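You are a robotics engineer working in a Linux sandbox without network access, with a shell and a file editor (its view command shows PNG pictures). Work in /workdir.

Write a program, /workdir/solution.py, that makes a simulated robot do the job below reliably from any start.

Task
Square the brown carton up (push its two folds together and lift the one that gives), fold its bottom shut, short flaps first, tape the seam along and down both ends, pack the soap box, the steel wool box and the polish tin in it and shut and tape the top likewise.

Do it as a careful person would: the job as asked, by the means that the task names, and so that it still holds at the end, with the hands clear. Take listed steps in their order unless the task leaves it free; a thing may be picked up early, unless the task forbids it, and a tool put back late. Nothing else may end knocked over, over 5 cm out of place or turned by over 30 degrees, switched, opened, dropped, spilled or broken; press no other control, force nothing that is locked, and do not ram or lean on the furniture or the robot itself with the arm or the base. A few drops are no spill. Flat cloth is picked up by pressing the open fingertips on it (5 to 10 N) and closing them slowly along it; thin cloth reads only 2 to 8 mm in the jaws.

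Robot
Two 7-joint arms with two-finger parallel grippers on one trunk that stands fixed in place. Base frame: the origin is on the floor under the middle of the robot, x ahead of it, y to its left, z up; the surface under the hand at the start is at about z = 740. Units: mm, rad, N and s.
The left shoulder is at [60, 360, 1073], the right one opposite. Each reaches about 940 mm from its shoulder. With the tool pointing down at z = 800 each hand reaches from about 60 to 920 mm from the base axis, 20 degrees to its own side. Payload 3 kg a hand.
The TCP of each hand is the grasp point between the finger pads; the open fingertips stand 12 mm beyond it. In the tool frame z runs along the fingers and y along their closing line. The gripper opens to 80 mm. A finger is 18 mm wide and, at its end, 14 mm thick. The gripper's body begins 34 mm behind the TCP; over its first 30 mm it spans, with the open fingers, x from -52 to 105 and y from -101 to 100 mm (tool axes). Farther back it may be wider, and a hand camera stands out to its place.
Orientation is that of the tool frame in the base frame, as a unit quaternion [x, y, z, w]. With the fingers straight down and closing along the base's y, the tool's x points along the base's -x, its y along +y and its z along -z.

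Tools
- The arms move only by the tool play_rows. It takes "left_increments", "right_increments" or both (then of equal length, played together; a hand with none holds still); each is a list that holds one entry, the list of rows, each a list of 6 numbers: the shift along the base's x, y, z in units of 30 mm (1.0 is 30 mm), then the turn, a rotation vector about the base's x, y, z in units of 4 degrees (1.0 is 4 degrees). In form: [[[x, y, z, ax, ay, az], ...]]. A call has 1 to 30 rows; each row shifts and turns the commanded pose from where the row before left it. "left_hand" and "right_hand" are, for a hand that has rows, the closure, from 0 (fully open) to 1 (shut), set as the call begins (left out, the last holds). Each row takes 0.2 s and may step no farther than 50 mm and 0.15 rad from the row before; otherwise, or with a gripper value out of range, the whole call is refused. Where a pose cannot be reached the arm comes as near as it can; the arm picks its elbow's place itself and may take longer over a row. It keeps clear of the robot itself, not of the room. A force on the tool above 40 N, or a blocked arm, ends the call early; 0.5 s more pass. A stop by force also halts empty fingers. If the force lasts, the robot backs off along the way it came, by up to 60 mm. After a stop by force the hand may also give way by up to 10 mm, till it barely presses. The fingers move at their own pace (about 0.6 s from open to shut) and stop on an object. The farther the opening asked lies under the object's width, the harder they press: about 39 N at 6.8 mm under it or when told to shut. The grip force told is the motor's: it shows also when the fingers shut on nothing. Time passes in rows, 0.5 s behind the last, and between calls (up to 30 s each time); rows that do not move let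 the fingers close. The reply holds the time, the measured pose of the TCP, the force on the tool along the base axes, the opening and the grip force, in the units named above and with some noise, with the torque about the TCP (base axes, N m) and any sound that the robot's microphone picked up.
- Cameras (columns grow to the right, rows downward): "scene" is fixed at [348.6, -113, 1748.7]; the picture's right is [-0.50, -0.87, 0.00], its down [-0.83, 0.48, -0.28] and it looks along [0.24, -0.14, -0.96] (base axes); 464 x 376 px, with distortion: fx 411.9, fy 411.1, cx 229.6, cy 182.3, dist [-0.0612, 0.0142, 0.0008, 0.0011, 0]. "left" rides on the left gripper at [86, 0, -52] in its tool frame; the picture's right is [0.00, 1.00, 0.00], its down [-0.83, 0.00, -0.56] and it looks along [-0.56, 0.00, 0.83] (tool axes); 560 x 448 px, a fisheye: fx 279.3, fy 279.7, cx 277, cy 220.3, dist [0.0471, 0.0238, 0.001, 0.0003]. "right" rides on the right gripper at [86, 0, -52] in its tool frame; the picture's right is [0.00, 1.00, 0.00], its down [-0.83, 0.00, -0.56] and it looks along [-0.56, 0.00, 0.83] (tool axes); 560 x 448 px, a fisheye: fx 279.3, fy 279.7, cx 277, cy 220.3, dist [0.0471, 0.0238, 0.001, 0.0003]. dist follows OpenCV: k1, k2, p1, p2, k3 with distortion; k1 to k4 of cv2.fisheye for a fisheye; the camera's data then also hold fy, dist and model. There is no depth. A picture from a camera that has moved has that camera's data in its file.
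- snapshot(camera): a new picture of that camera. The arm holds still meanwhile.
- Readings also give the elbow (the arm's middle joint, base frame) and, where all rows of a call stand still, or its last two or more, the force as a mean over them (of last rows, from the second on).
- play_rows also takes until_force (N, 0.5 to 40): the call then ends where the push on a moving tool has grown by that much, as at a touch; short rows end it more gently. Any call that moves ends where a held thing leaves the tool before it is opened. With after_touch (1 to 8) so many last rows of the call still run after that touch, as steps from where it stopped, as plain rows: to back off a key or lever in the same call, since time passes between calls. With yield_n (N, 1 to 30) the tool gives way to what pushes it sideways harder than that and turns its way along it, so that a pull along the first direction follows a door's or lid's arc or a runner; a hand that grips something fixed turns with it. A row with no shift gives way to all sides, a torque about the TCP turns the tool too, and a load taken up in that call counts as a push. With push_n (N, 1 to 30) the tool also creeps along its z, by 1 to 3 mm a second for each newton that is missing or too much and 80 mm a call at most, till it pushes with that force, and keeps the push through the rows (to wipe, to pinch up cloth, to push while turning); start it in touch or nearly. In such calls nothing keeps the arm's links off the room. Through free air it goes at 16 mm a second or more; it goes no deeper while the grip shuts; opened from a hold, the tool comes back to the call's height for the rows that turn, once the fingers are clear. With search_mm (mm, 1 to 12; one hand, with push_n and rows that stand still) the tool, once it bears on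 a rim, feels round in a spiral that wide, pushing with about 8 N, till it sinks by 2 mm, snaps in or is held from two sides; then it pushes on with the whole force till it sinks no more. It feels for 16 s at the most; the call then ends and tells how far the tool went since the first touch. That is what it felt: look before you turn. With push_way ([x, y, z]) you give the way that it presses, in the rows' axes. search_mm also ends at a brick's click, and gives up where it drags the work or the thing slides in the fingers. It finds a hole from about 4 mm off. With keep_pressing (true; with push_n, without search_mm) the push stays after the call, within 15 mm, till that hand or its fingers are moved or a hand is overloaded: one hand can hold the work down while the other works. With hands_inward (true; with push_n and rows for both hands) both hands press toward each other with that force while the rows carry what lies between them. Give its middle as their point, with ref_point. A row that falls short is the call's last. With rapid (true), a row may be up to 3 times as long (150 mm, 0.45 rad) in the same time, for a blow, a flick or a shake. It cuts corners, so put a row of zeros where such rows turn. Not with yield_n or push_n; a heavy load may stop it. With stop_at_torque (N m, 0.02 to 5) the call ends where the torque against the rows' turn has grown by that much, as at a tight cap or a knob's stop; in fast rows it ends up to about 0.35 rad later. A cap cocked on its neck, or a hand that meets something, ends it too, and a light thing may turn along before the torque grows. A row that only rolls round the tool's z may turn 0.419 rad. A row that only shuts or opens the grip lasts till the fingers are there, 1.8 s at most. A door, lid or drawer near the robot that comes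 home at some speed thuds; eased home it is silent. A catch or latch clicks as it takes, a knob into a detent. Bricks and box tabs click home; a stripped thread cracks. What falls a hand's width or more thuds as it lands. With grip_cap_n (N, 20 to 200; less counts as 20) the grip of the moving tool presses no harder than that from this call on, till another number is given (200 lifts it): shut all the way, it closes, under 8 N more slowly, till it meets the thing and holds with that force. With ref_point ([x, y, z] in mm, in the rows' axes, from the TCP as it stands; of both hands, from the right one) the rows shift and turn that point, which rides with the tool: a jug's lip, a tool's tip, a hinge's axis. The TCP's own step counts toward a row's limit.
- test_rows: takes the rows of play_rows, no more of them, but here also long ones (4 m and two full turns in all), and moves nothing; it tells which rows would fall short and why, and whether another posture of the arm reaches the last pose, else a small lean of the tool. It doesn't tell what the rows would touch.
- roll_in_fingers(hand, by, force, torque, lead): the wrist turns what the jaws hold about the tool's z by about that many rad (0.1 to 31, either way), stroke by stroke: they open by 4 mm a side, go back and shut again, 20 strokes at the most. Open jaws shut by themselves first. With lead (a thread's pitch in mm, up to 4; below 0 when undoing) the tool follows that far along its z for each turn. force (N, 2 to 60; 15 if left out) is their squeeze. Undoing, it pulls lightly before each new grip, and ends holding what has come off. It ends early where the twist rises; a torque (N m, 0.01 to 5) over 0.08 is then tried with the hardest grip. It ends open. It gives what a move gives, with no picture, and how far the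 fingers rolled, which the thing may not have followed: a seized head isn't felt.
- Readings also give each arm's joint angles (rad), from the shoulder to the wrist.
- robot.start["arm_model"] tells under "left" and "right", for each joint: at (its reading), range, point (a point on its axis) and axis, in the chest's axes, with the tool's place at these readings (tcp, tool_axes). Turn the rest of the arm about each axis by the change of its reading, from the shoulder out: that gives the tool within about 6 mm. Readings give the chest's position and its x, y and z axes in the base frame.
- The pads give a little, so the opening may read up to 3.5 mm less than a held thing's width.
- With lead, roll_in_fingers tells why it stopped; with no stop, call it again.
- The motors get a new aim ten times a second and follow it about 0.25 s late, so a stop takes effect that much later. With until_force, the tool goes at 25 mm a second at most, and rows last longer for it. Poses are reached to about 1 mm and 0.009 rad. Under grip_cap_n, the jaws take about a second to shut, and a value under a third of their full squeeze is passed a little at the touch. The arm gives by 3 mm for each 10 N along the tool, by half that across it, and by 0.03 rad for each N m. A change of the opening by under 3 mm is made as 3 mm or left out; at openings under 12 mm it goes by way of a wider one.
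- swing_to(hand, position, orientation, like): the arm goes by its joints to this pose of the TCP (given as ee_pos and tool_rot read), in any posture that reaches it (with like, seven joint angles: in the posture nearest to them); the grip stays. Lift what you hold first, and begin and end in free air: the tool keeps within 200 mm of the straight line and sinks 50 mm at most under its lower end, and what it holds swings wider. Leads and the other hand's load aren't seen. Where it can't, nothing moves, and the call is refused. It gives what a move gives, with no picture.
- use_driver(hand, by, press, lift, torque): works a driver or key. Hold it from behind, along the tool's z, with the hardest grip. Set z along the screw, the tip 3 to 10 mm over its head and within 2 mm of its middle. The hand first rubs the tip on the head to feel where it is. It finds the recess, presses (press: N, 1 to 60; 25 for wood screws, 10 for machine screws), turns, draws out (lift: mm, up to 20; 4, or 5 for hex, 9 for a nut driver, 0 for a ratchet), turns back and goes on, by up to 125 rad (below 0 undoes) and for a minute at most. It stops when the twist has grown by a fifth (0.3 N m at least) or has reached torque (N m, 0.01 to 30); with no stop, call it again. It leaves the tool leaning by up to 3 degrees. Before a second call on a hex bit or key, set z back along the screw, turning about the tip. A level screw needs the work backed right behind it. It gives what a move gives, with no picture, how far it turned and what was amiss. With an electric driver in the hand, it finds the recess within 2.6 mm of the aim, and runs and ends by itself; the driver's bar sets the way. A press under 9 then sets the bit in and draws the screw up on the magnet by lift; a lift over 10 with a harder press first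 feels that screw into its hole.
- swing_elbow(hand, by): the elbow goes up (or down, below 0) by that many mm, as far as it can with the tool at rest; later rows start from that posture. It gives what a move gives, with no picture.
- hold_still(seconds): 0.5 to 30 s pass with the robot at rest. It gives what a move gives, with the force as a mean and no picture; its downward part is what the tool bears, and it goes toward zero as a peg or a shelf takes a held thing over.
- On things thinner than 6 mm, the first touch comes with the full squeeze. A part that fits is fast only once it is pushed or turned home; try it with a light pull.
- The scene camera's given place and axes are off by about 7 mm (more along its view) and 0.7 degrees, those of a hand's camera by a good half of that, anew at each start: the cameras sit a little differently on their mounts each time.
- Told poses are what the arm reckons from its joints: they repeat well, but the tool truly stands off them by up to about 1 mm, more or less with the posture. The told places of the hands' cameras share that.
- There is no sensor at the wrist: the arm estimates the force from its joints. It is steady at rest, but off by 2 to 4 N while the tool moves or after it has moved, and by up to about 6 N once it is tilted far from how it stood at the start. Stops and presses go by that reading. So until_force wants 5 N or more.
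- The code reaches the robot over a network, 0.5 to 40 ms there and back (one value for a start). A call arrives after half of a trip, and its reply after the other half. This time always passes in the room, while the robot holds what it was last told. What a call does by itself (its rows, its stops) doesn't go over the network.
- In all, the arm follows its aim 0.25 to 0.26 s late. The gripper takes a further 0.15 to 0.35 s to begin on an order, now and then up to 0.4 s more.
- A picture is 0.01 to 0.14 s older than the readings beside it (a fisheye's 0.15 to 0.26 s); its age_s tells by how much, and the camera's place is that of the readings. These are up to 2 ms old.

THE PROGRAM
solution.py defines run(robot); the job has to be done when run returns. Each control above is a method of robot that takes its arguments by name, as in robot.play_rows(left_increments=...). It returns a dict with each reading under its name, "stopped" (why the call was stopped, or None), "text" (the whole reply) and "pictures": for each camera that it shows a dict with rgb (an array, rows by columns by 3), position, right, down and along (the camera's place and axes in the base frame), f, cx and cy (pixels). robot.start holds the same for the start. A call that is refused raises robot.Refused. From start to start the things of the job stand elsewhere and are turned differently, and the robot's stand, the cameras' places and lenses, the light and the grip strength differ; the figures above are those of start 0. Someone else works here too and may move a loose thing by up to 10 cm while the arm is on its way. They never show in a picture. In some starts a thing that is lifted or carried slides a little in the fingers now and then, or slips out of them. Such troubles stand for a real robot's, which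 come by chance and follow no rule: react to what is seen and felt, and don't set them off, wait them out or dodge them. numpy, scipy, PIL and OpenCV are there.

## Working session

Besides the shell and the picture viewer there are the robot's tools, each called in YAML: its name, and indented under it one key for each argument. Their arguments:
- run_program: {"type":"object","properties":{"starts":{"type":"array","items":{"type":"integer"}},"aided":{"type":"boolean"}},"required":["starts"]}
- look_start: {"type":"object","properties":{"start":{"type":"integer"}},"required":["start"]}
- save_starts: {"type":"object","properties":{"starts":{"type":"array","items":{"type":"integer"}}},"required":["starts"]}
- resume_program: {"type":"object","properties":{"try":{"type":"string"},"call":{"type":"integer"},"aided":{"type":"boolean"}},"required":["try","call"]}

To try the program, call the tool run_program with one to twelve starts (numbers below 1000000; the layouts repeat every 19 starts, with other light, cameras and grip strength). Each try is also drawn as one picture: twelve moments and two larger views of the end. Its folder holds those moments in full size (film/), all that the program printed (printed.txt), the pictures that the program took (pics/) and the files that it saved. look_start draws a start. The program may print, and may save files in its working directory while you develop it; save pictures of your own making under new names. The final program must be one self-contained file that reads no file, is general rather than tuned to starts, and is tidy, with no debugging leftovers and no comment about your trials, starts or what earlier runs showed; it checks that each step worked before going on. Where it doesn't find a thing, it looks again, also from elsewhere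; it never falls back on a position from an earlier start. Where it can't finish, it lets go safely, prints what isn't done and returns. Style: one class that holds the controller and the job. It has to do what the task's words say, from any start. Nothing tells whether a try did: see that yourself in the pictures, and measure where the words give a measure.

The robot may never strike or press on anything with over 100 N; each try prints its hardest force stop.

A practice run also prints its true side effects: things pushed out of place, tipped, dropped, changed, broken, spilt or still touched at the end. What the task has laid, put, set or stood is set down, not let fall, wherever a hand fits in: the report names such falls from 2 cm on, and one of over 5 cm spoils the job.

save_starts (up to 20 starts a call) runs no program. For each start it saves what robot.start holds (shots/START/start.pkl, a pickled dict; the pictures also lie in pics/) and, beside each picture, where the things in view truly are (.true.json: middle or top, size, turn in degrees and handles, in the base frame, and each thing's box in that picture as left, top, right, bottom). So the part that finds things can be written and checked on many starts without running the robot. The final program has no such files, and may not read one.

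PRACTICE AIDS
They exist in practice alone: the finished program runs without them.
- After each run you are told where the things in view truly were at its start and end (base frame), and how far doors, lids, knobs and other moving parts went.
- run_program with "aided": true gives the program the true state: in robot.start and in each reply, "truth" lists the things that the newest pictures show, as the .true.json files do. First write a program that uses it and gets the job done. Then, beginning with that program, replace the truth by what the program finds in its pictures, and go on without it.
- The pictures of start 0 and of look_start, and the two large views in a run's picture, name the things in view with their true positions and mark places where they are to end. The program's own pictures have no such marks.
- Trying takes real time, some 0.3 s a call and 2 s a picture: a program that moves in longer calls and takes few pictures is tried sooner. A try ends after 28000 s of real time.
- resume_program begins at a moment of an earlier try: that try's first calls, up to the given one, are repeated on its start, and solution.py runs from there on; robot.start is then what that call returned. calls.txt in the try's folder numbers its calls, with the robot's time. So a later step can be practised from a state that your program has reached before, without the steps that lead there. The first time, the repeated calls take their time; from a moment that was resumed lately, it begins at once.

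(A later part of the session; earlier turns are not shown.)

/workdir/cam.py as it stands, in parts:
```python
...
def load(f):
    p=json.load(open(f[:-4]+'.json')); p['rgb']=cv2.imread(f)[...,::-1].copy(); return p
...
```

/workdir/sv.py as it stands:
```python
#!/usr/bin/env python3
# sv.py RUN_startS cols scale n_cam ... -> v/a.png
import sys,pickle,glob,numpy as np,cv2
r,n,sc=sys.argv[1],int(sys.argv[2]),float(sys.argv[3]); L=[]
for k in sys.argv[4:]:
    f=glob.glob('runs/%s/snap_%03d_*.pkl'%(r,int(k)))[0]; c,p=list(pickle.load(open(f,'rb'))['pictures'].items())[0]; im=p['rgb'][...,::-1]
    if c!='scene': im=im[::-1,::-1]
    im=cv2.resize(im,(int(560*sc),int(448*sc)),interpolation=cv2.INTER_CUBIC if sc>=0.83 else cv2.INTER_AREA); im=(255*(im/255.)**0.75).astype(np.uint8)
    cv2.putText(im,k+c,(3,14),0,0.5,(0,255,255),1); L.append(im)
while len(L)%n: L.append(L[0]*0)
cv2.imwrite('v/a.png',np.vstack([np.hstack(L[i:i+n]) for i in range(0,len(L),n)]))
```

run_program:
  starts: [2,4,6,8,13,14,15,16]
  aided: true

```text
start 2: the program ran to its end; ended at 758 s after 383 calls; force stops 0; side effects: none; picture: runs/045_start2/film.png
truly, at the start (base frame, mm): brown carton middle [641.0, -180.0, 742.0], turned -105.0 degrees; soap box middle [749.0, 34.0, 757.0], turned -2.0 degrees; brown carton inside top [598.0, -168.0, 818.0], turned -105.0 degrees; steel wool box middle [636.0, 163.0, 760.0], turned -76.0 degrees; polish tin middle [529.0, -4.0, 756.0], turned 131.0 degrees; brown carton back bottom flap middle [516.0, -302.0, 751.0], turned to 0.0 degrees (shut 90.0, open 0.0); brown carton front bottom flap middle [555.0, -157.0, 742.0], turned to 0.0 degrees (shut 90.0, open 0.0); brown carton left bottom flap middle [568.0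, -124.0, 748.0], turned to 0.0 degrees (shut 90.0, open 0.0); brown carton back wall middle [602.0, -325.0, 751.0], turned to 178.0 degrees (shut 90.0, open 0.0); brown carton left wall middle [650.0, -146.0, 748.0], turned to 2.0 degrees (shut 90.0, open 0.0); orange cloth middle [863.0, 230.0, 766.0], its own corners [[937.0, 193.0, 743.0], [854.0, 277.0, 743.0], [766.0, 285.0, 743.0], [862.0, 106.0, 743.0]], 28% lying open; brown carton back top flap middle [688.0, -348.0, 751.0], turned to 0.0 degrees (shut 90.0, open 0.0); brown carton front top flap middle [727.0, -203.0, 742.0], turned to 0.0 degrees (shut 90.0, open 0.0); brown carton left top flap middle [732.0, -168.0, 748.0], turned to 0.0 degrees (shut 90.0, open 0.0)
truly, at the end (base frame, mm): brown carton middle [520.0, 74.0, 792.0], turned 15.0 degrees; brown carton left top flap middle [470.0, -19.0, 839.0], turned to 90.0 degrees (shut 90.0, open 0.0); brown carton back top flap middle [552.0, -37.0, 843.0], turned to 90.2 degrees (shut 90.0, open 0.0); brown carton front top flap middle [530.0, 37.0, 843.0], turned to 90.3 degrees (shut 90.0, open 0.0); brown carton left wall middle [433.0, -30.0, 792.0], turned to 89.5 degrees (shut 90.0, open 0.0); brown carton back wall middle [562.0, -74.0, 792.0], turned to 90.5 degrees (shut 90.0, open 0.0); brown carton right top flap middle [612.0, 19.0, 839.0], turned to 90.0 degrees (shut 90.0, open 0.0); brown carton right wall middle [649.0, 30.0, 792.0], turned to 89.5 degrees (shut 90.0, open 0.0)
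truly, parts that move: brown carton back bottom flap turns from 90 (shut) to 0 (open) degrees: 0 at the start, 0 to 90.3 on the way, 90 at the end; brown carton front bottom flap turns from 90 (shut) to 0 (open) degrees: 0 at the start, -1.9 to 90.3 on the way, 90 at the end; brown carton left bottom flap turns from 90 (shut) to 0 (open) degrees: 0 at the start, 0 to 145.5 on the way, 89.7 at the end; brown carton back wall turns from 90 (shut) to 0 (open) degrees: 178 at the start, 45 to 178 on the way, 90.5 at the end; brown carton left wall turns from 90 (shut) to 0 (open) degrees: 2 at the start, 2 to 135 on the way, 89.5 at the end; brown carton back top flap turns from 90 (shut) to 0 (open) degrees: 0 at the start, -73.1 to 90.3 on the way, 90.2 at the end; brown carton front top flap turns from 90 (shut) to 0 (open) degrees: 0 at the start, -72.4 to 90.3 on the way, 90.3 at the end; brown carton left top flap turns from 90 (shut) to 0 (open) degrees: 0 at the start, -3.8 to 129.3 on the way, 90 at the end

start 4: the program ran to its end; ended at 763 s after 380 calls; force stops 0; side effects: none; picture: runs/045_start4/film.png
truly, at the start (base frame, mm): brown carton middle [570.0, -93.0, 742.0], turned -67.0 degrees; soap box middle [550.0, 175.0, 757.0], turned -143.0 degrees; brown carton inside top [529.0, -110.0, 818.0], turned -67.0 degrees; steel wool box middle [770.0, 112.0, 760.0], turned -83.0 degrees; polish tin middle [425.0, 245.0, 756.0], turned 68.0 degrees; brown carton back wall middle [628.0, -231.0, 751.0], turned to 178.0 degrees (shut 90.0, open 0.0); brown carton back top flap middle [710.0, -197.0, 751.0], turned to 0.0 degrees (shut 90.0, open 0.0); brown carton back bottom flap middle [546.0, -266.0, 751.0], turned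 to 0.0 degrees (shut 90.0, open 0.0); brown carton front top flap middle [652.0, -59.0, 742.0], turned to 0.0 degrees (shut 90.0, open 0.0); brown carton left wall middle [556.0, -61.0, 748.0], turned to 2.0 degrees (shut 90.0, open 0.0); brown carton left top flap middle [635.0, -28.0, 748.0], turned to 0.0 degrees (shut 90.0, open 0.0); red tape gun middle [624.0, -436.0, 769.0], turned 10.0 degrees; brown carton front bottom flap middle [488.0, -128.0, 742.0], turned to 0.0 degrees (shut 90.0, open 0.0); brown carton left bottom flap middle [478.0, -94.0, 748.0], turned to 0.0 degrees (shut 90.0, open 0.0); orange cloth middle [813.0, 330.0, 766.0], its own corners [[887.0, 293.0, 743.0], [803.0, 378.0, 743.0], [715.0, 385.0, 743.0], [812.0, 206.0, 743.0]], 28% lying open; carton leaflet middle [944.0, -53.0, 873.0], turned -97.0 degrees
truly, at the end (base frame, mm): brown carton middle [478.0, 80.0, 792.0], turned 16.0 degrees; brown carton left top flap middle [428.0, -13.0, 839.0], turned to 90.0 degrees (shut 90.0, open 0.0); brown carton front top flap middle [488.0, 44.0, 843.0], turned to 90.3 degrees (shut 90.0, open 0.0); brown carton back top flap middle [511.0, -30.0, 843.0], turned to 90.2 degrees (shut 90.0, open 0.0); brown carton left wall middle [392.0, -23.0, 792.0], turned to 89.3 degrees (shut 90.0, open 0.0); brown carton back wall middle [521.0, -67.0, 792.0], turned to 90.7 degrees (shut 90.0, open 0.0); brown carton right top flap middle [571.0, 26.0, 839.0], turned to 90.0 degrees (shut 90.0, open 0.0); brown carton right wall middle [607.0, 36.0, 792.0], turned to 89.3 degrees (shut 90.0, open 0.0)
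truly, parts that move: brown carton back wall turns from 90 (shut) to 0 (open) degrees: 178 at the start, 45 to 178 on the way, 90.7 at the end; brown carton back top flap turns from 90 (shut) to 0 (open) degrees: 0 at the start, -73.2 to 90.3 on the way, 90.2 at the end; brown carton back bottom flap turns from 90 (shut) to 0 (open) degrees: 0 at the start, 0 to 90.3 on the way, 90 at the end; brown carton front top flap turns from 90 (shut) to 0 (open) degrees: 0 at the start, -73.6 to 90.3 on the way, 90.3 at the end; brown carton left wall turns from 90 (shut) to 0 (open) degrees: 2 at the start, 2 to 135 on the way, 89.3 at the end; brown carton left top flap turns from 90 (shut) to 0 (open) degrees: 0 at the start, -5.2 to 131.7 on the way, 90 at the end; brown carton front bottom flap turns from 90 (shut) to 0 (open) degrees: 0 at the start, -1.9 to 90.3 on the way, 90 at the end; brown carton left bottom flap turns from 90 (shut) to 0 (open) degrees: 0 at the start, 0 to 142.2 on the way, 89.7 at the end

start 6: the program ran to its end; ended at 918 s after 489 calls; force stops 0; side effects: none; picture: runs/045_start6/film.png
truly, at the start (base frame, mm): brown carton middle [541.0, -51.0, 742.0], turned -111.0 degrees; soap box middle [746.0, 198.0, 757.0], turned -65.0 degrees; brown carton inside top [500.0, -36.0, 818.0], turned -111.0 degrees; steel wool box middle [542.0, 336.0, 760.0], turned 19.0 degrees; polish tin middle [578.0, 176.0, 756.0], turned 75.0 degrees; brown carton front top flap middle [624.0, -83.0, 742.0], turned to 0.0 degrees (shut 90.0, open 0.0); brown carton left top flap middle [633.0, -49.0, 748.0], turned to 0.0 degrees (shut 90.0, open 0.0); brown carton back top flap middle [571.0, -223.0, 751.0], turned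 to 0.0 degrees (shut 90.0, open 0.0); brown carton left wall middle [554.0, -19.0, 748.0], turned to 2.0 degrees (shut 90.0, open 0.0); brown carton back wall middle [488.0, -192.0, 751.0], turned to 178.0 degrees (shut 90.0, open 0.0); red tape gun middle [624.0, -386.0, 769.0], turned 10.0 degrees; carton leaflet middle [920.0, 25.0, 873.0], turned -86.0 degrees; brown carton left bottom flap middle [474.0, 11.0, 748.0], turned to 0.0 degrees (shut 90.0, open 0.0); brown carton front bottom flap middle [458.0, -20.0, 742.0], turned to 0.0 degrees (shut 90.0, open 0.0); brown carton back bottom flap middle [405.0, -160.0, 751.0], turned to 0.0 degrees (shut 90.0, open 0.0); orange cloth middle [813.0, 380.0, 766.0], its own corners [[887.0, 343.0, 743.0], [803.0, 428.0, 743.0], [715.0, 435.0, 743.0], [812.0, 256.0, 743.0]], 28% lying open
truly, at the end (base frame, mm): brown carton middle [476.0, 78.0, 792.0], turned 15.0 degrees; brown carton left top flap middle [425.0, -15.0, 839.0], turned to 90.0 degrees (shut 90.0, open 0.0); brown carton front top flap middle [486.0, 41.0, 843.0], turned to 90.3 degrees (shut 90.0, open 0.0); brown carton back top flap middle [507.0, -33.0, 843.0], turned to 90.1 degrees (shut 90.0, open 0.0); red tape gun middle [516.0, -109.0, 817.0], turned -7.0 degrees; brown carton left wall middle [389.0, -26.0, 792.0], turned to 89.4 degrees (shut 90.0, open 0.0); brown carton right top flap middle [568.0, 23.0, 839.0], turned to 90.0 degrees (shut 90.0, open 0.0); brown carton back wall middle [518.0, -70.0, 792.0], turned to 90.6 degrees (shut 90.0, open 0.0)
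truly, parts that move: brown carton front top flap turns from 90 (shut) to 0 (open) degrees: 0 at the start, -73.3 to 90.3 on the way, 90.3 at the end; brown carton left top flap turns from 90 (shut) to 0 (open) degrees: 0 at the start, -5.9 to 129.5 on the way, 90 at the end; brown carton back top flap turns from 90 (shut) to 0 (open) degrees: 0 at the start, -72.3 to 90.3 on the way, 90.1 at the end; brown carton left wall turns from 90 (shut) to 0 (open) degrees: 2 at the start, 2 to 135 on the way, 89.4 at the end; brown carton back wall turns from 90 (shut) to 0 (open) degrees: 178 at the start, 45 to 178 on the way, 90.6 at the end; brown carton left bottom flap turns from 90 (shut) to 0 (open) degrees: 0 at the start, 0 to 144.7 on the way, 89.7 at the end; brown carton front bottom flap turns from 90 (shut) to 0 (open) degrees: 0 at the start, -1.9 to 90.3 on the way, 90 at the end; brown carton back bottom flap turns from 90 (shut) to 0 (open) degrees: 0 at the start, 0 to 90.3 on the way, 90 at the end

start 8: the program ran to its end; ended at 815 s after 425 calls; force stops 0; side effects: none; picture: runs/045_start8/film.png
truly, at the start (base frame, mm): brown carton middle [634.0, -38.0, 742.0], turned -107.0 degrees; soap box middle [743.0, 171.0, 757.0], turned 71.0 degrees; brown carton inside top [592.0, -24.0, 818.0], turned -107.0 degrees; steel wool box middle [650.0, 286.0, 760.0], turned 14.0 degrees; polish tin middle [490.0, 176.0, 756.0], turned 151.0 degrees; brown carton back bottom flap middle [505.0, -154.0, 751.0], turned to 0.0 degrees (shut 90.0, open 0.0); brown carton back wall middle [589.0, -181.0, 751.0], turned to 178.0 degrees (shut 90.0, open 0.0); brown carton front bottom flap middle [550.0, -11.0, 742.0], turned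 to 0.0 degrees (shut 90.0, open 0.0); brown carton left bottom flap middle [564.0, 21.0, 748.0], turned to 0.0 degrees (shut 90.0, open 0.0); brown carton back top flap middle [674.0, -207.0, 751.0], turned to 0.0 degrees (shut 90.0, open 0.0); brown carton left wall middle [645.0, -4.0, 748.0], turned to 2.0 degrees (shut 90.0, open 0.0); brown carton front top flap middle [719.0, -64.0, 742.0], turned to 0.0 degrees (shut 90.0, open 0.0); brown carton left top flap middle [726.0, -30.0, 748.0], turned to 0.0 degrees (shut 90.0, open 0.0); red tape gun middle [674.0, -386.0, 769.0], turned 10.0 degrees; orange cloth middle [863.0, 380.0, 766.0], its own corners [[937.0, 343.0, 743.0], [854.0, 427.0, 743.0], [766.0, 435.0, 743.0], [862.0, 256.0, 743.0]], 28% lying open
truly, at the end (base frame, mm): brown carton middle [506.0, 70.0, 792.0], turned 15.0 degrees; brown carton left top flap middle [455.0, -23.0, 839.0], turned to 90.0 degrees (shut 90.0, open 0.0); brown carton back top flap middle [536.0, -41.0, 843.0], turned to 90.2 degrees (shut 90.0, open 0.0); brown carton front top flap middle [516.0, 34.0, 843.0], turned to 90.3 degrees (shut 90.0, open 0.0); brown carton left wall middle [418.0, -33.0, 792.0], turned to 89.8 degrees (shut 90.0, open 0.0); brown carton back wall middle [546.0, -78.0, 792.0], turned to 90.2 degrees (shut 90.0, open 0.0); brown carton right top flap middle [597.0, 16.0, 839.0], turned to 90.0 degrees (shut 90.0, open 0.0); brown carton right wall middle [634.0, 26.0, 792.0], turned to 89.8 degrees (shut 90.0, open 0.0); red tape gun middle [673.0, -385.0, 769.0], turned 12.0 degrees
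truly, parts that move: brown carton back bottom flap turns from 90 (shut) to 0 (open) degrees: 0 at the start, 0 to 90.3 on the way, 90 at the end; brown carton back wall turns from 90 (shut) to 0 (open) degrees: 178 at the start, 45 to 178 on the way, 90.2 at the end; brown carton front bottom flap turns from 90 (shut) to 0 (open) degrees: 0 at the start, -1.9 to 90.3 on the way, 90 at the end; brown carton left bottom flap turns from 90 (shut) to 0 (open) degrees: 0 at the start, 0 to 146.2 on the way, 89.7 at the end; brown carton back top flap turns from 90 (shut) to 0 (open) degrees: 0 at the start, -71.8 to 90.3 on the way, 90.2 at the end; brown carton left wall turns from 90 (shut) to 0 (open) degrees: 2 at the start, 2 to 135 on the way, 89.8 at the end; brown carton front top flap turns from 90 (shut) to 0 (open) degrees: 0 at the start, -73.3 to 90.3 on the way, 90.3 at the end; brown carton left top flap turns from 90 (shut) to 0 (open) degrees: 0 at the start, -4.3 to 129.8 on the way, 90 at the end

start 13: the program ran to its end; ended at 875 s after 479 calls; force stops 0; side effects: none; picture: runs/045_start13/film.png
truly, at the start (base frame, mm): brown carton middle [538.0, -71.0, 742.0], turned -108.0 degrees; soap box middle [742.0, 82.0, 757.0], turned -96.0 degrees; brown carton inside top [495.0, -57.0, 818.0], turned -108.0 degrees; steel wool box middle [578.0, 250.0, 760.0], turned -158.0 degrees; polish tin middle [550.0, 124.0, 756.0], turned 125.0 degrees; brown carton back top flap middle [577.0, -241.0, 751.0], turned to 0.0 degrees (shut 90.0, open 0.0); brown carton back wall middle [492.0, -214.0, 751.0], turned to 178.0 degrees (shut 90.0, open 0.0); brown carton back bottom flap middle [407.0, -187.0, 751.0], turned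 to 0.0 degrees (shut 90.0, open 0.0); brown carton front top flap middle [622.0, -98.0, 742.0], turned to 0.0 degrees (shut 90.0, open 0.0); red tape gun middle [624.0, -436.0, 769.0], turned 10.0 degrees; brown carton left top flap middle [629.0, -63.0, 748.0], turned to 0.0 degrees (shut 90.0, open 0.0); brown carton left wall middle [548.0, -37.0, 748.0], turned to 2.0 degrees (shut 90.0, open 0.0); brown carton front bottom flap middle [453.0, -44.0, 742.0], turned to 0.0 degrees (shut 90.0, open 0.0); brown carton left bottom flap middle [467.0, -11.0, 748.0], turned to 0.0 degrees (shut 90.0, open 0.0); orange cloth middle [813.0, 330.0, 766.0], its own corners [[887.0, 293.0, 743.0], [804.0, 377.0, 743.0], [716.0, 385.0, 743.0], [812.0, 206.0, 743.0]], 28% lying open; carton leaflet middle [938.0, -50.0, 873.0], turned -82.0 degrees
truly, at the end (base frame, mm): brown carton middle [473.0, 80.0, 792.0], turned 16.0 degrees; brown carton left top flap middle [424.0, -14.0, 839.0], turned to 90.0 degrees (shut 90.0, open 0.0); brown carton front top flap middle [484.0, 43.0, 843.0], turned to 90.3 degrees (shut 90.0, open 0.0); brown carton back top flap middle [507.0, -31.0, 843.0], turned to 90.2 degrees (shut 90.0, open 0.0); brown carton left wall middle [388.0, -25.0, 792.0], turned to 89.4 degrees (shut 90.0, open 0.0); brown carton back wall middle [517.0, -67.0, 792.0], turned to 90.6 degrees (shut 90.0, open 0.0); brown carton right top flap middle [566.0, 27.0, 839.0], turned to 90.0 degrees (shut 90.0, open 0.0); brown carton front bottom flap middle [484.0, 43.0, 742.0], turned to 90.0 degrees (shut 90.0, open 0.0); brown carton right wall middle [602.0, 38.0, 792.0], turned to 89.4 degrees (shut 90.0, open 0.0)
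truly, parts that move: brown carton back top flap turns from 90 (shut) to 0 (open) degrees: 0 at the start, -72.5 to 90.3 on the way, 90.2 at the end; brown carton back wall turns from 90 (shut) to 0 (open) degrees: 178 at the start, 45 to 178 on the way, 90.6 at the end; brown carton back bottom flap turns from 90 (shut) to 0 (open) degrees: 0 at the start, 0 to 90.3 on the way, 90 at the end; brown carton front top flap turns from 90 (shut) to 0 (open) degrees: 0 at the start, -73 to 90.3 on the way, 90.3 at the end; brown carton left top flap turns from 90 (shut) to 0 (open) degrees: 0 at the start, -3.7 to 131.7 on the way, 90 at the end; brown carton left wall turns from 90 (shut) to 0 (open) degrees: 2 at the start, 2 to 135 on the way, 89.4 at the end; brown carton front bottom flap turns from 90 (shut) to 0 (open) degrees: 0 at the start, -1.9 to 90.3 on the way, 90 at the end; brown carton left bottom flap turns from 90 (shut) to 0 (open) degrees: 0 at the start, 0 to 140.7 on the way, 89.7 at the end

start 14: the program ran to its end; ended at 774 s after 384 calls; force stops 0; side effects: none; picture: runs/045_start14/film.png
truly, at the start (base frame, mm): brown carton middle [560.0, -55.0, 742.0], turned -90.0 degrees; soap box middle [726.0, 125.0, 757.0], turned 179.0 degrees; brown carton inside top [515.0, -55.0, 818.0], turned -90.0 degrees; steel wool box middle [590.0, 234.0, 760.0], turned -121.0 degrees; polish tin middle [598.0, 101.0, 756.0], turned -130.0 degrees; brown carton back top flap middle [649.0, -205.0, 751.0], turned to 0.0 degrees (shut 90.0, open 0.0); brown carton back wall middle [560.0, -205.0, 751.0], turned to 178.0 degrees (shut 90.0, open 0.0); brown carton back bottom flap middle [471.0, -205.0, 751.0], turned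 to 0.0 degrees (shut 90.0, open 0.0); brown carton front top flap middle [649.0, -55.0, 742.0], turned to 0.0 degrees (shut 90.0, open 0.0); brown carton left top flap middle [645.0, -20.0, 748.0], turned to 0.0 degrees (shut 90.0, open 0.0); brown carton left wall middle [560.0, -20.0, 748.0], turned to 2.0 degrees (shut 90.0, open 0.0); brown carton front bottom flap middle [471.0, -55.0, 742.0], turned to 0.0 degrees (shut 90.0, open 0.0); carton leaflet middle [889.0, -130.0, 873.0], turned -90.0 degrees; brown carton left bottom flap middle [475.0, -20.0, 748.0], turned to 0.0 degrees (shut 90.0, open 0.0); red tape gun middle [624.0, -436.0, 769.0], turned 10.0 degrees; orange cloth middle [813.0, 330.0, 766.0], its own corners [[887.0, 293.0, 743.0], [803.0, 378.0, 743.0], [715.0, 385.0, 743.0], [812.0, 206.0, 743.0]], 28% lying open
truly, at the end (base frame, mm): brown carton middle [470.0, 78.0, 792.0], turned 17.0 degrees; brown carton left top flap middle [422.0, -16.0, 839.0], turned to 90.0 degrees (shut 90.0, open 0.0); brown carton front top flap middle [481.0, 42.0, 843.0], turned to 90.3 degrees (shut 90.0, open 0.0); brown carton back top flap middle [504.0, -32.0, 843.0], turned to 90.2 degrees (shut 90.0, open 0.0); brown carton left wall middle [385.0, -27.0, 792.0], turned to 89.5 degrees (shut 90.0, open 0.0); brown carton back wall middle [515.0, -69.0, 792.0], turned to 90.5 degrees (shut 90.0, open 0.0); brown carton right top flap middle [563.0, 25.0, 839.0], turned to 90.0 degrees (shut 90.0, open 0.0); brown carton right wall middle [600.0, 36.0, 792.0], turned to 89.5 degrees (shut 90.0, open 0.0)
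truly, parts that move: brown carton back top flap turns from 90 (shut) to 0 (open) degrees: 0 at the start, -73.7 to 90.3 on the way, 90.2 at the end; brown carton back wall turns from 90 (shut) to 0 (open) degrees: 178 at the start, 45 to 178 on the way, 90.5 at the end; brown carton back bottom flap turns from 90 (shut) to 0 (open) degrees: 0 at the start, 0 to 90.3 on the way, 90 at the end; brown carton front top flap turns from 90 (shut) to 0 (open) degrees: 0 at the start, -72.8 to 90.3 on the way, 90.3 at the end; brown carton left top flap turns from 90 (shut) to 0 (open) degrees: 0 at the start, -3.7 to 131.8 on the way, 90 at the end; brown carton left wall turns from 90 (shut) to 0 (open) degrees: 2 at the start, 2 to 135 on the way, 89.5 at the end; brown carton front bottom flap turns from 90 (shut) to 0 (open) degrees: 0 at the start, -1.9 to 90.3 on the way, 90 at the end; brown carton left bottom flap turns from 90 (shut) to 0 (open) degrees: 0 at the start, 0 to 140.2 on the way, 89.7 at the end

start 15: the program ran to its end; ended at 775 s after 382 calls; force stops 0; side effects: none; picture: runs/045_start15/film.png
truly, at the start (base frame, mm): brown carton middle [527.0, -139.0, 742.0], turned -96.0 degrees; soap box middle [700.0, 51.0, 757.0], turned -154.0 degrees; brown carton inside top [483.0, -134.0, 818.0], turned -96.0 degrees; steel wool box middle [581.0, 59.0, 760.0], turned -95.0 degrees; polish tin middle [496.0, 76.0, 756.0], turned -159.0 degrees; brown carton back top flap middle [599.0, -298.0, 751.0], turned to 0.0 degrees (shut 90.0, open 0.0); brown carton back wall middle [511.0, -288.0, 751.0], turned to 178.0 degrees (shut 90.0, open 0.0); orange cloth middle [813.0, 230.0, 766.0], its own corners [[887.0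, 193.0, 743.0], [804.0, 277.0, 743.0], [716.0, 285.0, 743.0], [812.0, 106.0, 743.0]], 28% lying open; brown carton back bottom flap middle [422.0, -278.0, 751.0], turned to 0.0 degrees (shut 90.0, open 0.0); brown carton front top flap middle [616.0, -149.0, 742.0], turned to 0.0 degrees (shut 90.0, open 0.0); brown carton left top flap middle [616.0, -114.0, 748.0], turned to 0.0 degrees (shut 90.0, open 0.0); brown carton left wall middle [531.0, -104.0, 748.0], turned to 2.0 degrees (shut 90.0, open 0.0); red tape gun middle [624.0, -536.0, 769.0], turned 10.0 degrees; brown carton front bottom flap middle [439.0, -129.0, 742.0], turned to 0.0 degrees (shut 90.0, open 0.0); brown carton left bottom flap middle [447.0, -95.0, 748.0], turned to 0.0 degrees (shut 90.0, open 0.0)
truly, at the end (base frame, mm): brown carton middle [477.0, 80.0, 792.0], turned 16.0 degrees; brown carton left top flap middle [427.0, -13.0, 839.0], turned to 90.0 degrees (shut 90.0, open 0.0); brown carton front top flap middle [487.0, 44.0, 843.0], turned to 90.3 degrees (shut 90.0, open 0.0); brown carton back top flap middle [510.0, -30.0, 843.0], turned to 90.2 degrees (shut 90.0, open 0.0); brown carton left wall middle [391.0, -24.0, 792.0], turned to 89.3 degrees (shut 90.0, open 0.0); brown carton back wall middle [520.0, -67.0, 792.0], turned to 90.7 degrees (shut 90.0, open 0.0); brown carton right top flap middle [569.0, 26.0, 839.0], turned to 90.0 degrees (shut 90.0, open 0.0); brown carton right wall middle [606.0, 37.0, 792.0], turned to 89.3 degrees (shut 90.0, open 0.0)
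truly, parts that move: brown carton back top flap turns from 90 (shut) to 0 (open) degrees: 0 at the start, -72.8 to 90.3 on the way, 90.2 at the end; brown carton back wall turns from 90 (shut) to 0 (open) degrees: 178 at the start, 45 to 178 on the way, 90.7 at the end; brown carton back bottom flap turns from 90 (shut) to 0 (open) degrees: 0 at the start, 0 to 90.3 on the way, 90 at the end; brown carton front top flap turns from 90 (shut) to 0 (open) degrees: 0 at the start, -72.8 to 90.3 on the way, 90.3 at the end; brown carton left top flap turns from 90 (shut) to 0 (open) degrees: 0 at the start, -3.9 to 131.7 on the way, 90 at the end; brown carton left wall turns from 90 (shut) to 0 (open) degrees: 2 at the start, 2 to 135 on the way, 89.3 at the end; brown carton front bottom flap turns from 90 (shut) to 0 (open) degrees: 0 at the start, -1.9 to 90.3 on the way, 90 at the end; brown carton left bottom flap turns from 90 (shut) to 0 (open) degrees: 0 at the start, 0 to 142.6 on the way, 89.7 at the end

start 16: the program ran to its end; ended at 791 s after 395 calls; force stops 1, the hardest at 40 N; side effects: none; picture: runs/045_start16/film.png
truly, at the start (base frame, mm): brown carton middle [573.0, -100.0, 742.0], turned -72.0 degrees; soap box middle [770.0, 69.0, 757.0], turned 161.0 degrees; brown carton inside top [531.0, -113.0, 818.0], turned -72.0 degrees; steel wool box middle [635.0, 197.0, 760.0], turned 155.0 degrees; polish tin middle [564.0, 93.0, 756.0], turned -18.0 degrees; brown carton back bottom flap middle [534.0, -270.0, 751.0], turned to 0.0 degrees (shut 90.0, open 0.0); brown carton back wall middle [619.0, -243.0, 751.0], turned to 178.0 degrees (shut 90.0, open 0.0); brown carton front bottom flap middle [489.0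, -127.0, 742.0], turned to 0.0 degrees (shut 90.0, open 0.0); brown carton back top flap middle [703.0, -216.0, 751.0], turned to 0.0 degrees (shut 90.0, open 0.0); brown carton left bottom flap middle [482.0, -92.0, 748.0], turned to 0.0 degrees (shut 90.0, open 0.0); brown carton left wall middle [563.0, -66.0, 748.0], turned to 2.0 degrees (shut 90.0, open 0.0); red tape gun middle [624.0, -436.0, 769.0], turned 10.0 degrees; brown carton left top flap middle [644.0, -41.0, 748.0], turned to 0.0 degrees (shut 90.0, open 0.0); brown carton front top flap middle [658.0, -73.0, 742.0], turned to 0.0 degrees (shut 90.0, open 0.0); orange cloth middle [813.0, 330.0, 766.0], its own corners [[887.0, 293.0, 743.0], [803.0, 378.0, 743.0], [715.0, 385.0, 743.0], [812.0, 206.0, 743.0]], 28% lying open
truly, at the end (base frame, mm): brown carton middle [479.0, 80.0, 792.0], turned 15.0 degrees; brown carton left top flap middle [428.0, -12.0, 839.0], turned to 90.0 degrees (shut 90.0, open 0.0); brown carton front top flap middle [489.0, 43.0, 843.0], turned to 90.3 degrees (shut 90.0, open 0.0); brown carton back top flap middle [510.0, -31.0, 843.0], turned to 90.2 degrees (shut 90.0, open 0.0); brown carton left wall middle [391.0, -23.0, 792.0], turned to 89.3 degrees (shut 90.0, open 0.0); brown carton back wall middle [520.0, -68.0, 792.0], turned to 90.7 degrees (shut 90.0, open 0.0); brown carton right top flap middle [571.0, 24.0, 839.0], turned to 90.0 degrees (shut 90.0, open 0.0)
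truly, parts that move: brown carton back bottom flap turns from 90 (shut) to 0 (open) degrees: 0 at the start, 0 to 90.3 on the way, 90 at the end; brown carton back wall turns from 90 (shut) to 0 (open) degrees: 178 at the start, 45 to 178 on the way, 90.7 at the end; brown carton front bottom flap turns from 90 (shut) to 0 (open) degrees: 0 at the start, -1.8 to 90.3 on the way, 90 at the end; brown carton back top flap turns from 90 (shut) to 0 (open) degrees: 0 at the start, -72.3 to 90.3 on the way, 90.2 at the end; brown carton left bottom flap turns from 90 (shut) to 0 (open) degrees: 0 at the start, 0 to 144.4 on the way, 89.7 at the end; brown carton left wall turns from 90 (shut) to 0 (open) degrees: 2 at the start, 2 to 135 on the way, 89.3 at the end; brown carton left top flap turns from 90 (shut) to 0 (open) degrees: 0 at the start, -4.4 to 131.2 on the way, 90 at the end; brown carton front top flap turns from 90 (shut) to 0 (open) degrees: 0 at the start, -73.2 to 90.3 on the way, 90.3 at the end
```

```bash
cd /workdir; for d in runs/045_*; do echo "## $d"; grep -E "TROUBLE|FAILED|DONE|contrast|fallen|force stop|above 40|REFUSED" $d/log.txt | cut -c1-130 | uniq -c| cut -c6- | head -14; done; cat > ls.py <<'E'
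import pickle,glob,numpy as np,sys
np.set_printoptions(precision=0,suppress=True,linewidth=200)
for f in sorted(glob.glob('runs/%s*/rec.pkl'%sys.argv[1])):
    rec=pickle.load(open(f,'rb')); s=''; H={}; G=0
    for n,tag,name,k,o in rec:
        if 'left_ee_pos' not in o: continue
        for h in('left','right'):
            hold=o[h+'_gripper_force']>10 and o[h+'_width']>15 and k.get(h+'_hand')==1.0
            if hold and h not in H and o[h+'_ee_pos'][2]<800: H[h]=(o['t'],np.array(o[h+'_ee_pos'])); s+='g' if h=='left' else 'G'; G=o[h+'_gripper_force']
            elif h in H and 'left the tool' in str(o['stopped']) and h in o['stopped']:
                s+='[LOST@%d +%.1f %s]'%(n,o['t']-H[h][0],o[h+'_ee_pos']-H[h][1]); del H[h]
            elif h in H and o[h+'_gripper_force']<5: del H[h]
    if s: print(f[5:-8],'%.0fN'%G,s)
E
python3 ls.py 045
```

```text
## runs/045_start13
 1 TROUBLE stopped in row 5 (left hand): the held thing left the tool; the commanded pose is now the measured one
 1    fallen soap box [701.  153.9 747. ] 107.82361056823355 [705.0, 149.0, 757.0] 0
 1    contrast 11 11 12 64 65 67 69 71 73 43 45 46 64 62 69 69 69 66
 1 TROUBLE stopped in row 8 (left hand): the held thing left the tool; the commanded pose is now the measured one
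 1    fallen soap box [564.9 301.2 740. ] 168.7768887495262 [563.0, 302.0, 757.0] 0
 1 TROUBLE stopped in row 8 (left hand): the held thing left the tool; the commanded pose is now the measured one
 1    fallen steel wool box [485.1 473.4 740. ] 162.87586322554023 [483.0, 472.0, 760.0] 180
 1 TROUBLE stopped in row 4 (left hand): the held thing left the tool; the commanded pose is now the measured one
 1    fallen polish tin [448.7 366.5 740. ] 15.0 [446.0, 367.0, 756.0] 0
 1    contrast 10 10 12 67 67 70 72 71 74 41 42 44 66 65 68 68 70 65
 1 == step 99 DONE t=875
## runs/045_start14
 1    contrast 11 12 12 64 68 68 70 72 71 43 46 48 66 62 69 71 70 66
 1    contrast 10 12 14 67 67 70 72 70 75 42 43 47 68 64 68 69 71 68
 1 == step 99 DONE t=774
## runs/045_start15
 1    contrast 12 12 12 70 65 63 64 71 72 49 47 51 68 66 70 70 64 67
 1    contrast 10 11 13 67 63 65 70 71 74 39 41 45 68 68 68 69 68 68
 1 == step 99 DONE t=775
## runs/045_start16
 1    contrast 10 13 13 64 67 70 71 73 76 42 44 46 66 62 71 71 71 67
 1 TROUBLE stopped in row 2 (left hand): the force on the tool passed its limit at 40 N (the readings are from after the stop); the c
 1    contrast 12 13 13 71 69 71 73 72 74 40 42 45 66 66 70 69 69 66
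 1 == step 99 DONE t=791
## runs/045_start2
 1    contrast 11 11 13 64 61 61 61 68 71 46 41 46 64 65 68 68 61 60
 1    contrast 9 10 11 62 60 60 63 71 72 41 40 40 63 63 66 68 66 61
 1 == step 99 DONE t=758
## runs/045_start4
 1    contrast 10 11 11 65 66 68 71 71 72 40 40 44 65 61 70 69 71 63
 1    contrast 12 13 13 68 67 72 70 73 75 39 39 39 66 65 69 70 70 63
 1 == step 99 DONE t=763
## runs/045_start6
 1    contrast 12 13 12 63 67 69 69 71 73 41 41 41 63 62 69 71 69 66
 1 TROUBLE stopped in row 13 (right hand): the held thing left the tool; the commanded pose is now the measured one
 1 TROUBLE stopped in row 20 (right hand): the held thing left the tool; the commanded pose is now the measured one
 3 TROUBLE the tape roll is nowhere to be seen
 2 TROUBLE a long flap did not go down
 1 FAILED a long flap did not go down
## runs/045_start8
 1 TROUBLE stopped in row 3 (left hand): the held thing left the tool; the commanded pose is now the measured one
 1    fallen steel wool box [629.7 313.2 747. ] 9.999999588858945 [634.0, 314.0, 760.0] 0
 1 TROUBLE stopped in row 4 (left hand): the held thing left the tool; the commanded pose is now the measured one
 1    fallen polish tin [491.1 175.9 747. ] 15.0 [495.0, 179.0, 756.0] 0
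 1    contrast 10 11 13 64 65 68 69 70 74 45 44 42 64 62 69 71 70 66
 1    contrast 10 10 13 70 68 71 70 72 75 41 40 42 66 63 71 70 70 67
 1 == step 99 DONE t=815
045_start13 29N ggg[LOST@40 +2.9 [-61. 102.  81.]]gGg[LOST@248 +3.3 [ -26. -108.  224.]]gg[LOST@304 +3.7 [  12. -144.  223.]]gg[LOST@359 +1.5 [-0. -0. 80.]]gG[LOST@462 +75.7 [ 42.   5. 116.]]
045_start14 43N gggGgggG
045_start15 41N gggGgggG
045_start16 33N gggGgggG
045_start2 29N gggGgggG
045_start4 44N gggGgggG
045_start6 27N gggGgggG[LOST@339 +8.6 [-46. 140. 154.]]G[LOST@386 +68.6 [ 39. 111. 202.]]
045_start8 25N g[LOST@16 +2.6 [-54.  94.  80.]]gg[LOST@49 +1.5 [-0. -0. 80.]]ggGgggG
```

View /workdir/runs/045_start6/film.png

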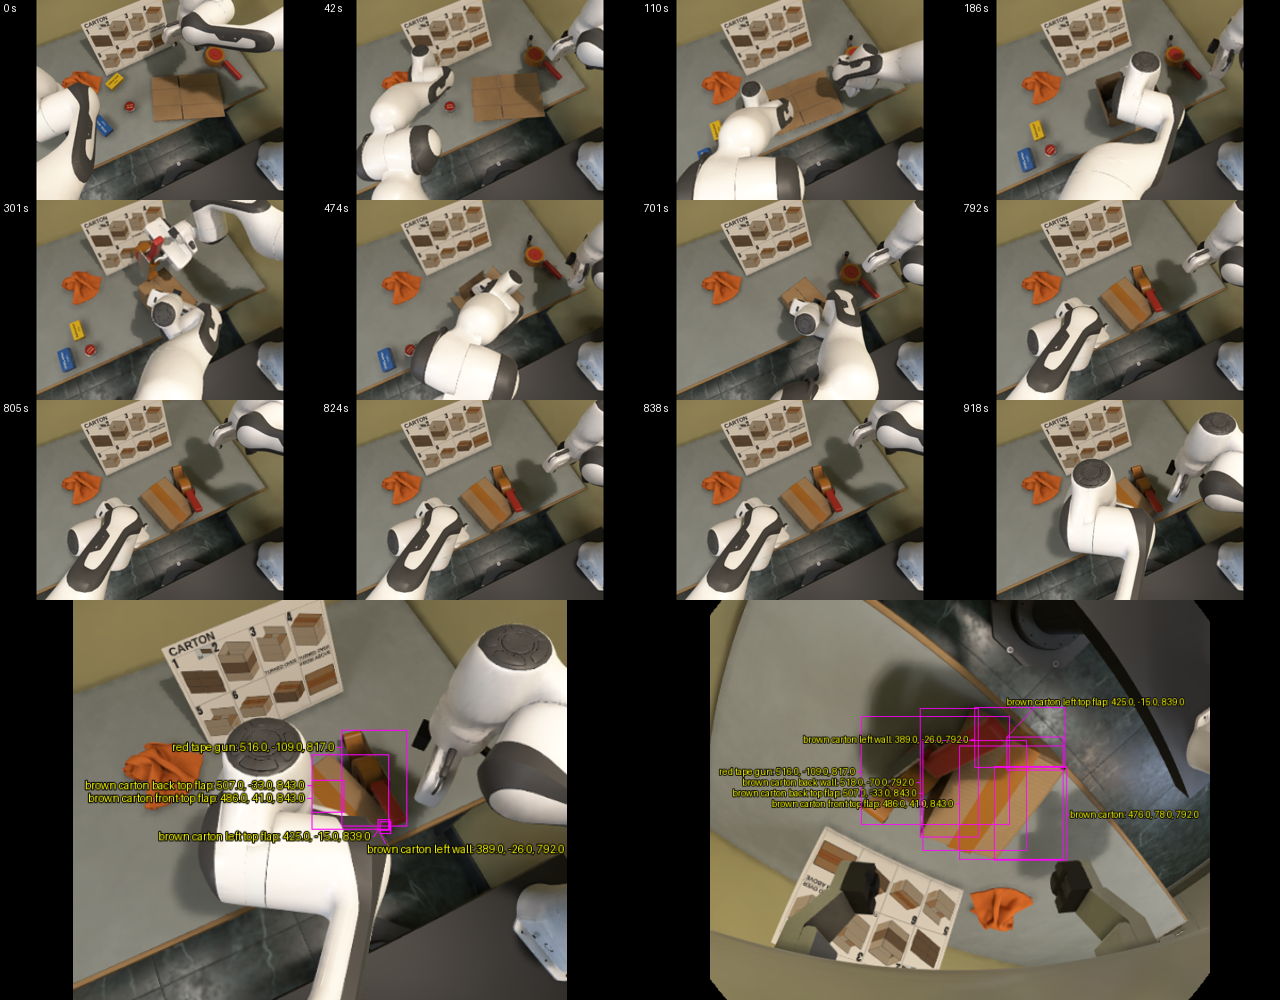

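```bash
cd /workdir
n=$(grep -n "TROUBLE" runs/045_start16/log.txt | head -1 | cut -d: -f1); sed -n "$((n-9)),$((n+1))p" runs/045_start16/log.txt | cut -c1-150; ls runs/045_start6/ | grep -E "snap_(38|39|40)" | tr '\n' ' '; cat > t.py <<'E'
import pickle,numpy as np
for run,lo,hi in (('045_start6',340,340),('045_start6',387,387),('045_start13',464,464)):
  for n,tag,name,k,o in pickle.load(open(f'runs/{run}/rec.pkl','rb')):
    if lo<=n<=hi: print(n,[t for t in o.get('truth') or [] if t['name']=='red tape gun'])
E
python3 t.py; ./sv.py 045_start6 2 0.9 387 398; cat dev/e3.py dev/e4.py
```

```text
seal @316 L F[0,1,-2] w80 R F[0,1,3] w80 | [478,82,792] y15 t90 B90,90,89,89 T-40,-41,90,90 W89
seal @317 L F[1,1,0] w80 R F[0,1,3] w80 | [478,82,792] y15 t90 B90,90,89,89 T-40,-41,89,90 W89
seal @318 L F[0,5,4] w80 R F[-1,2,3] w80 | [478,80,792] y15 t90 B90,90,89,89 T-40,38,89,90 W89
seal @319 L F[0,5,4] w80 R F[0,0,0] w80 | [478,80,792] y15 t90 B90,90,89,89 T-40,39,86,84 W89
seal @320 L F[0,5,4] w80 R F[0,0,2] w80 | [478,80,792] y15 t90 B90,90,89,89 T-40,39,86,84 W89
seal @321 L F[1,5,4] w80 R F[0,-2,8] w80 | [478,80,792] y15 t90 B90,90,89,89 T40,39,86,86 W89
seal @322 L F[3,-3,7] w80 R F[-2,5,10] w80 | [478,80,792] y15 t90 B90,90,89,89 T87,85,89,89 W89
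seal @323 L F[0,4,5] w80 R F[-2,-2,7] w80 | [478,80,792] y15 t90 B90,90,89,89 T87,87,89,89 W89
   note: stopped in row 2 (left hand): the force on the tool passed its limit at 40 N (the readings are from after the stop); the commanded pose is no
TROUBLE stopped in row 2 (left hand): the force on the tool passed its limit at 40 N (the readings are from after the stop); the commanded pose is now
seal @325 L F[1,4,5] w80 R F[-2,-1,8] w80 | [478,80,792] y15 t90 B90,90,89,89 T87,87,89,89 W89
snap_387_scene.pkl snap_395_right.pkl snap_396_right.pkl snap_398_right.pkl snap_399_scene.pkl snap_401_right.pkl snap_403_right.pkl snap_404_scene.pkl snap_406_right.pkl snap_407_scene.pkl snap_409_right.pkl 340 [{'name': 'red tape gun', 'centre': [536.0, -308.0, 769.0], 'size': [307.0, 125.0, 58.0], 'yaw': 10.0, 'tilt': 0, 'foot_top_z': [740.0, 798.0], 'handles': [[447.0, -342.0, 769.0]]}]
387 [{'name': 'red tape gun', 'centre': [514.0, -109.0, 817.0], 'size': [307.0, 125.0, 58.0], 'yaw': -9.0, 'tilt': 90, 'foot_top_z': [697.0, 937.0], 'handles': [[437.0, -98.0, 871.0]]}]
464 [{'name': 'red tape gun', 'centre': [632.0, -451.0, 769.0], 'size': [307.0, 125.0, 58.0], 'yaw': 7.0, 'tilt': 0, 'foot_top_z': [740.0, 798.0], 'handles': [[541.0, -479.0, 769.0]]}]


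def restore(robot, run, step, n):
    tap = Tap(robot, n); p = Dev(tap); aim = p.aim
    _, saved, T = pickle.load(open('/workdir/runs/%s/states.pkl' % run, 'rb'))[step]
    p.__dict__.update(saved); p.carton = p.carton and Carton(*p.carton); p.aim = aim; tap.T = {**T, **tap.T}; tap.tag = 'seal'
    return p, tap


def run(robot):
    p, tap = restore(robot, '042_start1', 1, 16)
    try:
        log(robot.start['stopped'])
        del p.places['soap box']
        p.back_off(HANDS)
        p.attempt(p.put_aside, 'soap box')
        p.attempt(p.clear_table)
    except Exception as e: log('FAILED', traceback.format_exc())
    pickle.dump(tap.rec, open('rec.pkl', 'wb'))
```

View /workdir/v/a.png

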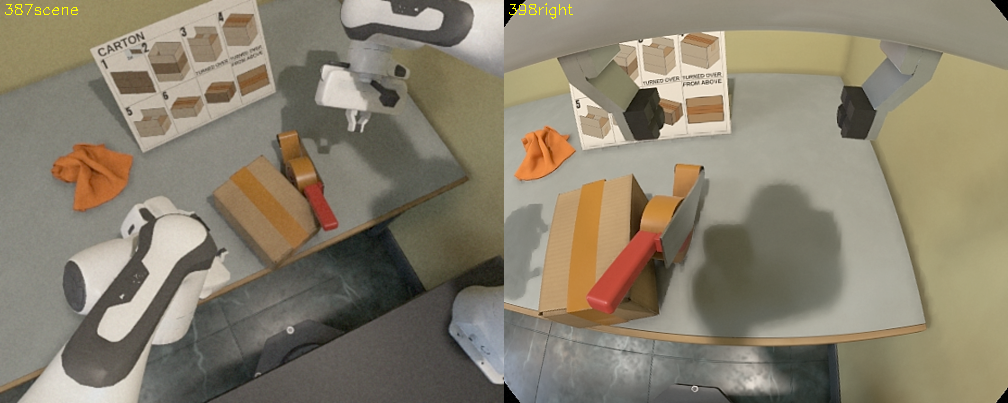

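```bash
cd /workdir; cat > t.py <<'E'
import pickle,numpy as np,glob
for n,tag,name,k,o in pickle.load(open(f'runs/045_start16/rec.pkl','rb')):
    if 322<=n<=325 and name=='play_rows':
        print(n,o['t'],o['left_ee_pos'],o['right_ee_pos'],o['left_force'],o['left_moment'],o['left_width'],np.round(np.array(k['left_increments'][0][-2:])*[30,30,30,4,4,4],1).tolist())
        if n==323: print(o['stopped'],[(t['name'][13:],t['centre'],t.get('now')) for t in o['truth'] if 'top flap' in t['name']])
E
python3 t.py; for s in 2 4 14 15 8; do grep -A3 -E "T(39|40|41),(38|39|40)," runs/045_start$s/log.txt | tail -3 | cut -c1-110; done
```

```text
322 645.8 [487.9, 47.1, 862.6] [509.8, -32.8, 861.2] [3.4, -2.7, 7.0] [-0.25, 0.17, 0.16] 80.0 [[-0.1, 0.2, -1.9, -0.2, -0.1, -0.0], [-0.1, 0.3, -1.8, -0.2, -0.1, 0.0]]
323 646.7 [487.9, 47.3, 861.5] [509.9, -32.9, 861.1] [0.5, 4.2, 5.1] [-0.14, 0.39, 0.04] 79.8 [[0.0, 0.0, -4.0, 0.0, 0.0, 0.0], [0.0, 0.0, 0.0, -0.0, 0.0, -0.0]]
stopped in row 2 (left hand): the force on the tool passed its limit at 40 N (the readings are from after the stop); the commanded pose is now the measured one [('back top flap', [509.0, -31.0, 845.0], 87.3), ('front top flap', [488.0, 43.0, 845.0], 87.5), ('right top flap', [570.0, 24.0, 839.0], 89.5), ('left top flap', [427.0, -13.0, 839.0], 89.6)]
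325 648.2 [487.9, 47.3, 861.5] [509.9, -32.9, 861.1] [0.7, 4.2, 5.4] [-0.14, 0.39, -0.01] 79.8 [[0.0, 0.0, 0.0, 0.0, 0.0, 0.0], [0.0, 0.0, 0.0, 0.0, 0.0, 0.0]]
seal @320 L F[1,-6,11] w80 R F[2,5,8] w80 | [477,80,792] y16 t90 B90,90,89,89 T87,85,89,89 W89
seal @321 L F[2,-6,12] w80 R F[0,5,12] w80 | [477,80,792] y16 t90 B90,90,89,89 T90,90,90,90 W89
seal @322 L F[2,-6,12] w80 R F[0,5,12] w80 | [477,80,792] y16 t90 B90,90,89,89 T90,90,90,90 W89
seal @324 L F[3,-7,7] w80 R F[-1,2,14] w80 | [470,78,792] y17 t90 B90,90,89,89 T89,84,89,89 W89
seal @325 L F[3,-4,10] w80 R F[1,2,20] w80 | [470,78,792] y17 t90 B90,90,89,89 T90,90,90,90 W89
seal @326 L F[3,-4,10] w80 R F[1,2,20] w80 | [470,78,792] y17 t90 B90,90,89,89 T90,90,90,90 W89
seal @321 L F[0,-5,9] w80 R F[1,3,7] w80 | [476,81,792] y16 t90 B90,90,89,89 T86,86,89,89 W89
seal @322 L F[0,-5,12] w80 R F[0,3,11] w80 | [476,81,792] y16 t90 B90,90,89,89 T90,90,90,90 W89
seal @323 L F[0,-5,12] w80 R F[0,3,11] w80 | [476,81,792] y16 t90 B90,90,89,89 T90,90,90,90 W89
```

```bash
cd /workdir; cat > sd.py <<'E'
import pickle,glob,numpy as np,sys
from scipy.spatial.transform import Rotation as Rot
np.set_printoptions(precision=0,suppress=True,linewidth=200)
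for f in sorted(glob.glob('runs/%s*/rec.pkl'%sys.argv[1])):
    rec=pickle.load(open(f,'rb')); H={}; out=[]
    for n,tag,name,k,o in rec:
        if 'left_ee_pos' not in o: continue
        for t in o.get('truth') or []:
            if t['name'] in('soap box','steel wool box','polish tin','red tape gun'):
                h='right' if 'gun' in t['name'] else 'left'
                R=Rot.from_quat(o[h+'_tool_rot']).as_matrix(); r=R.T@(np.array(t['centre'])-o[h+'_ee_pos'])
                if o[h+'_gripper_force']>10 and o[h+'_width']>15 and np.linalg.norm(r)<55:
                    if t['name'] in H:
                        d=r-H[t['name']][0]
                        if np.linalg.norm(d)>2.6: out.append('%s@%d +%.0fs %s'%(t['name'][:3],n,o['t']-H[t['name']][1],d.round().astype(int).tolist()))
                    H[t['name']]=(r,H.get(t['name'],(0,o['t']))[1])
                else: H.pop(t['name'],0)
    if out: print(f[5:-8],*out)
E
python3 sd.py "04[2-5]"
```

```text
042_start37 red@197 +67s [0, 1, 2]
045_start8 red@182 +5s [3, 0, 19] pol@331 +5s [-4, 0, 5]
```

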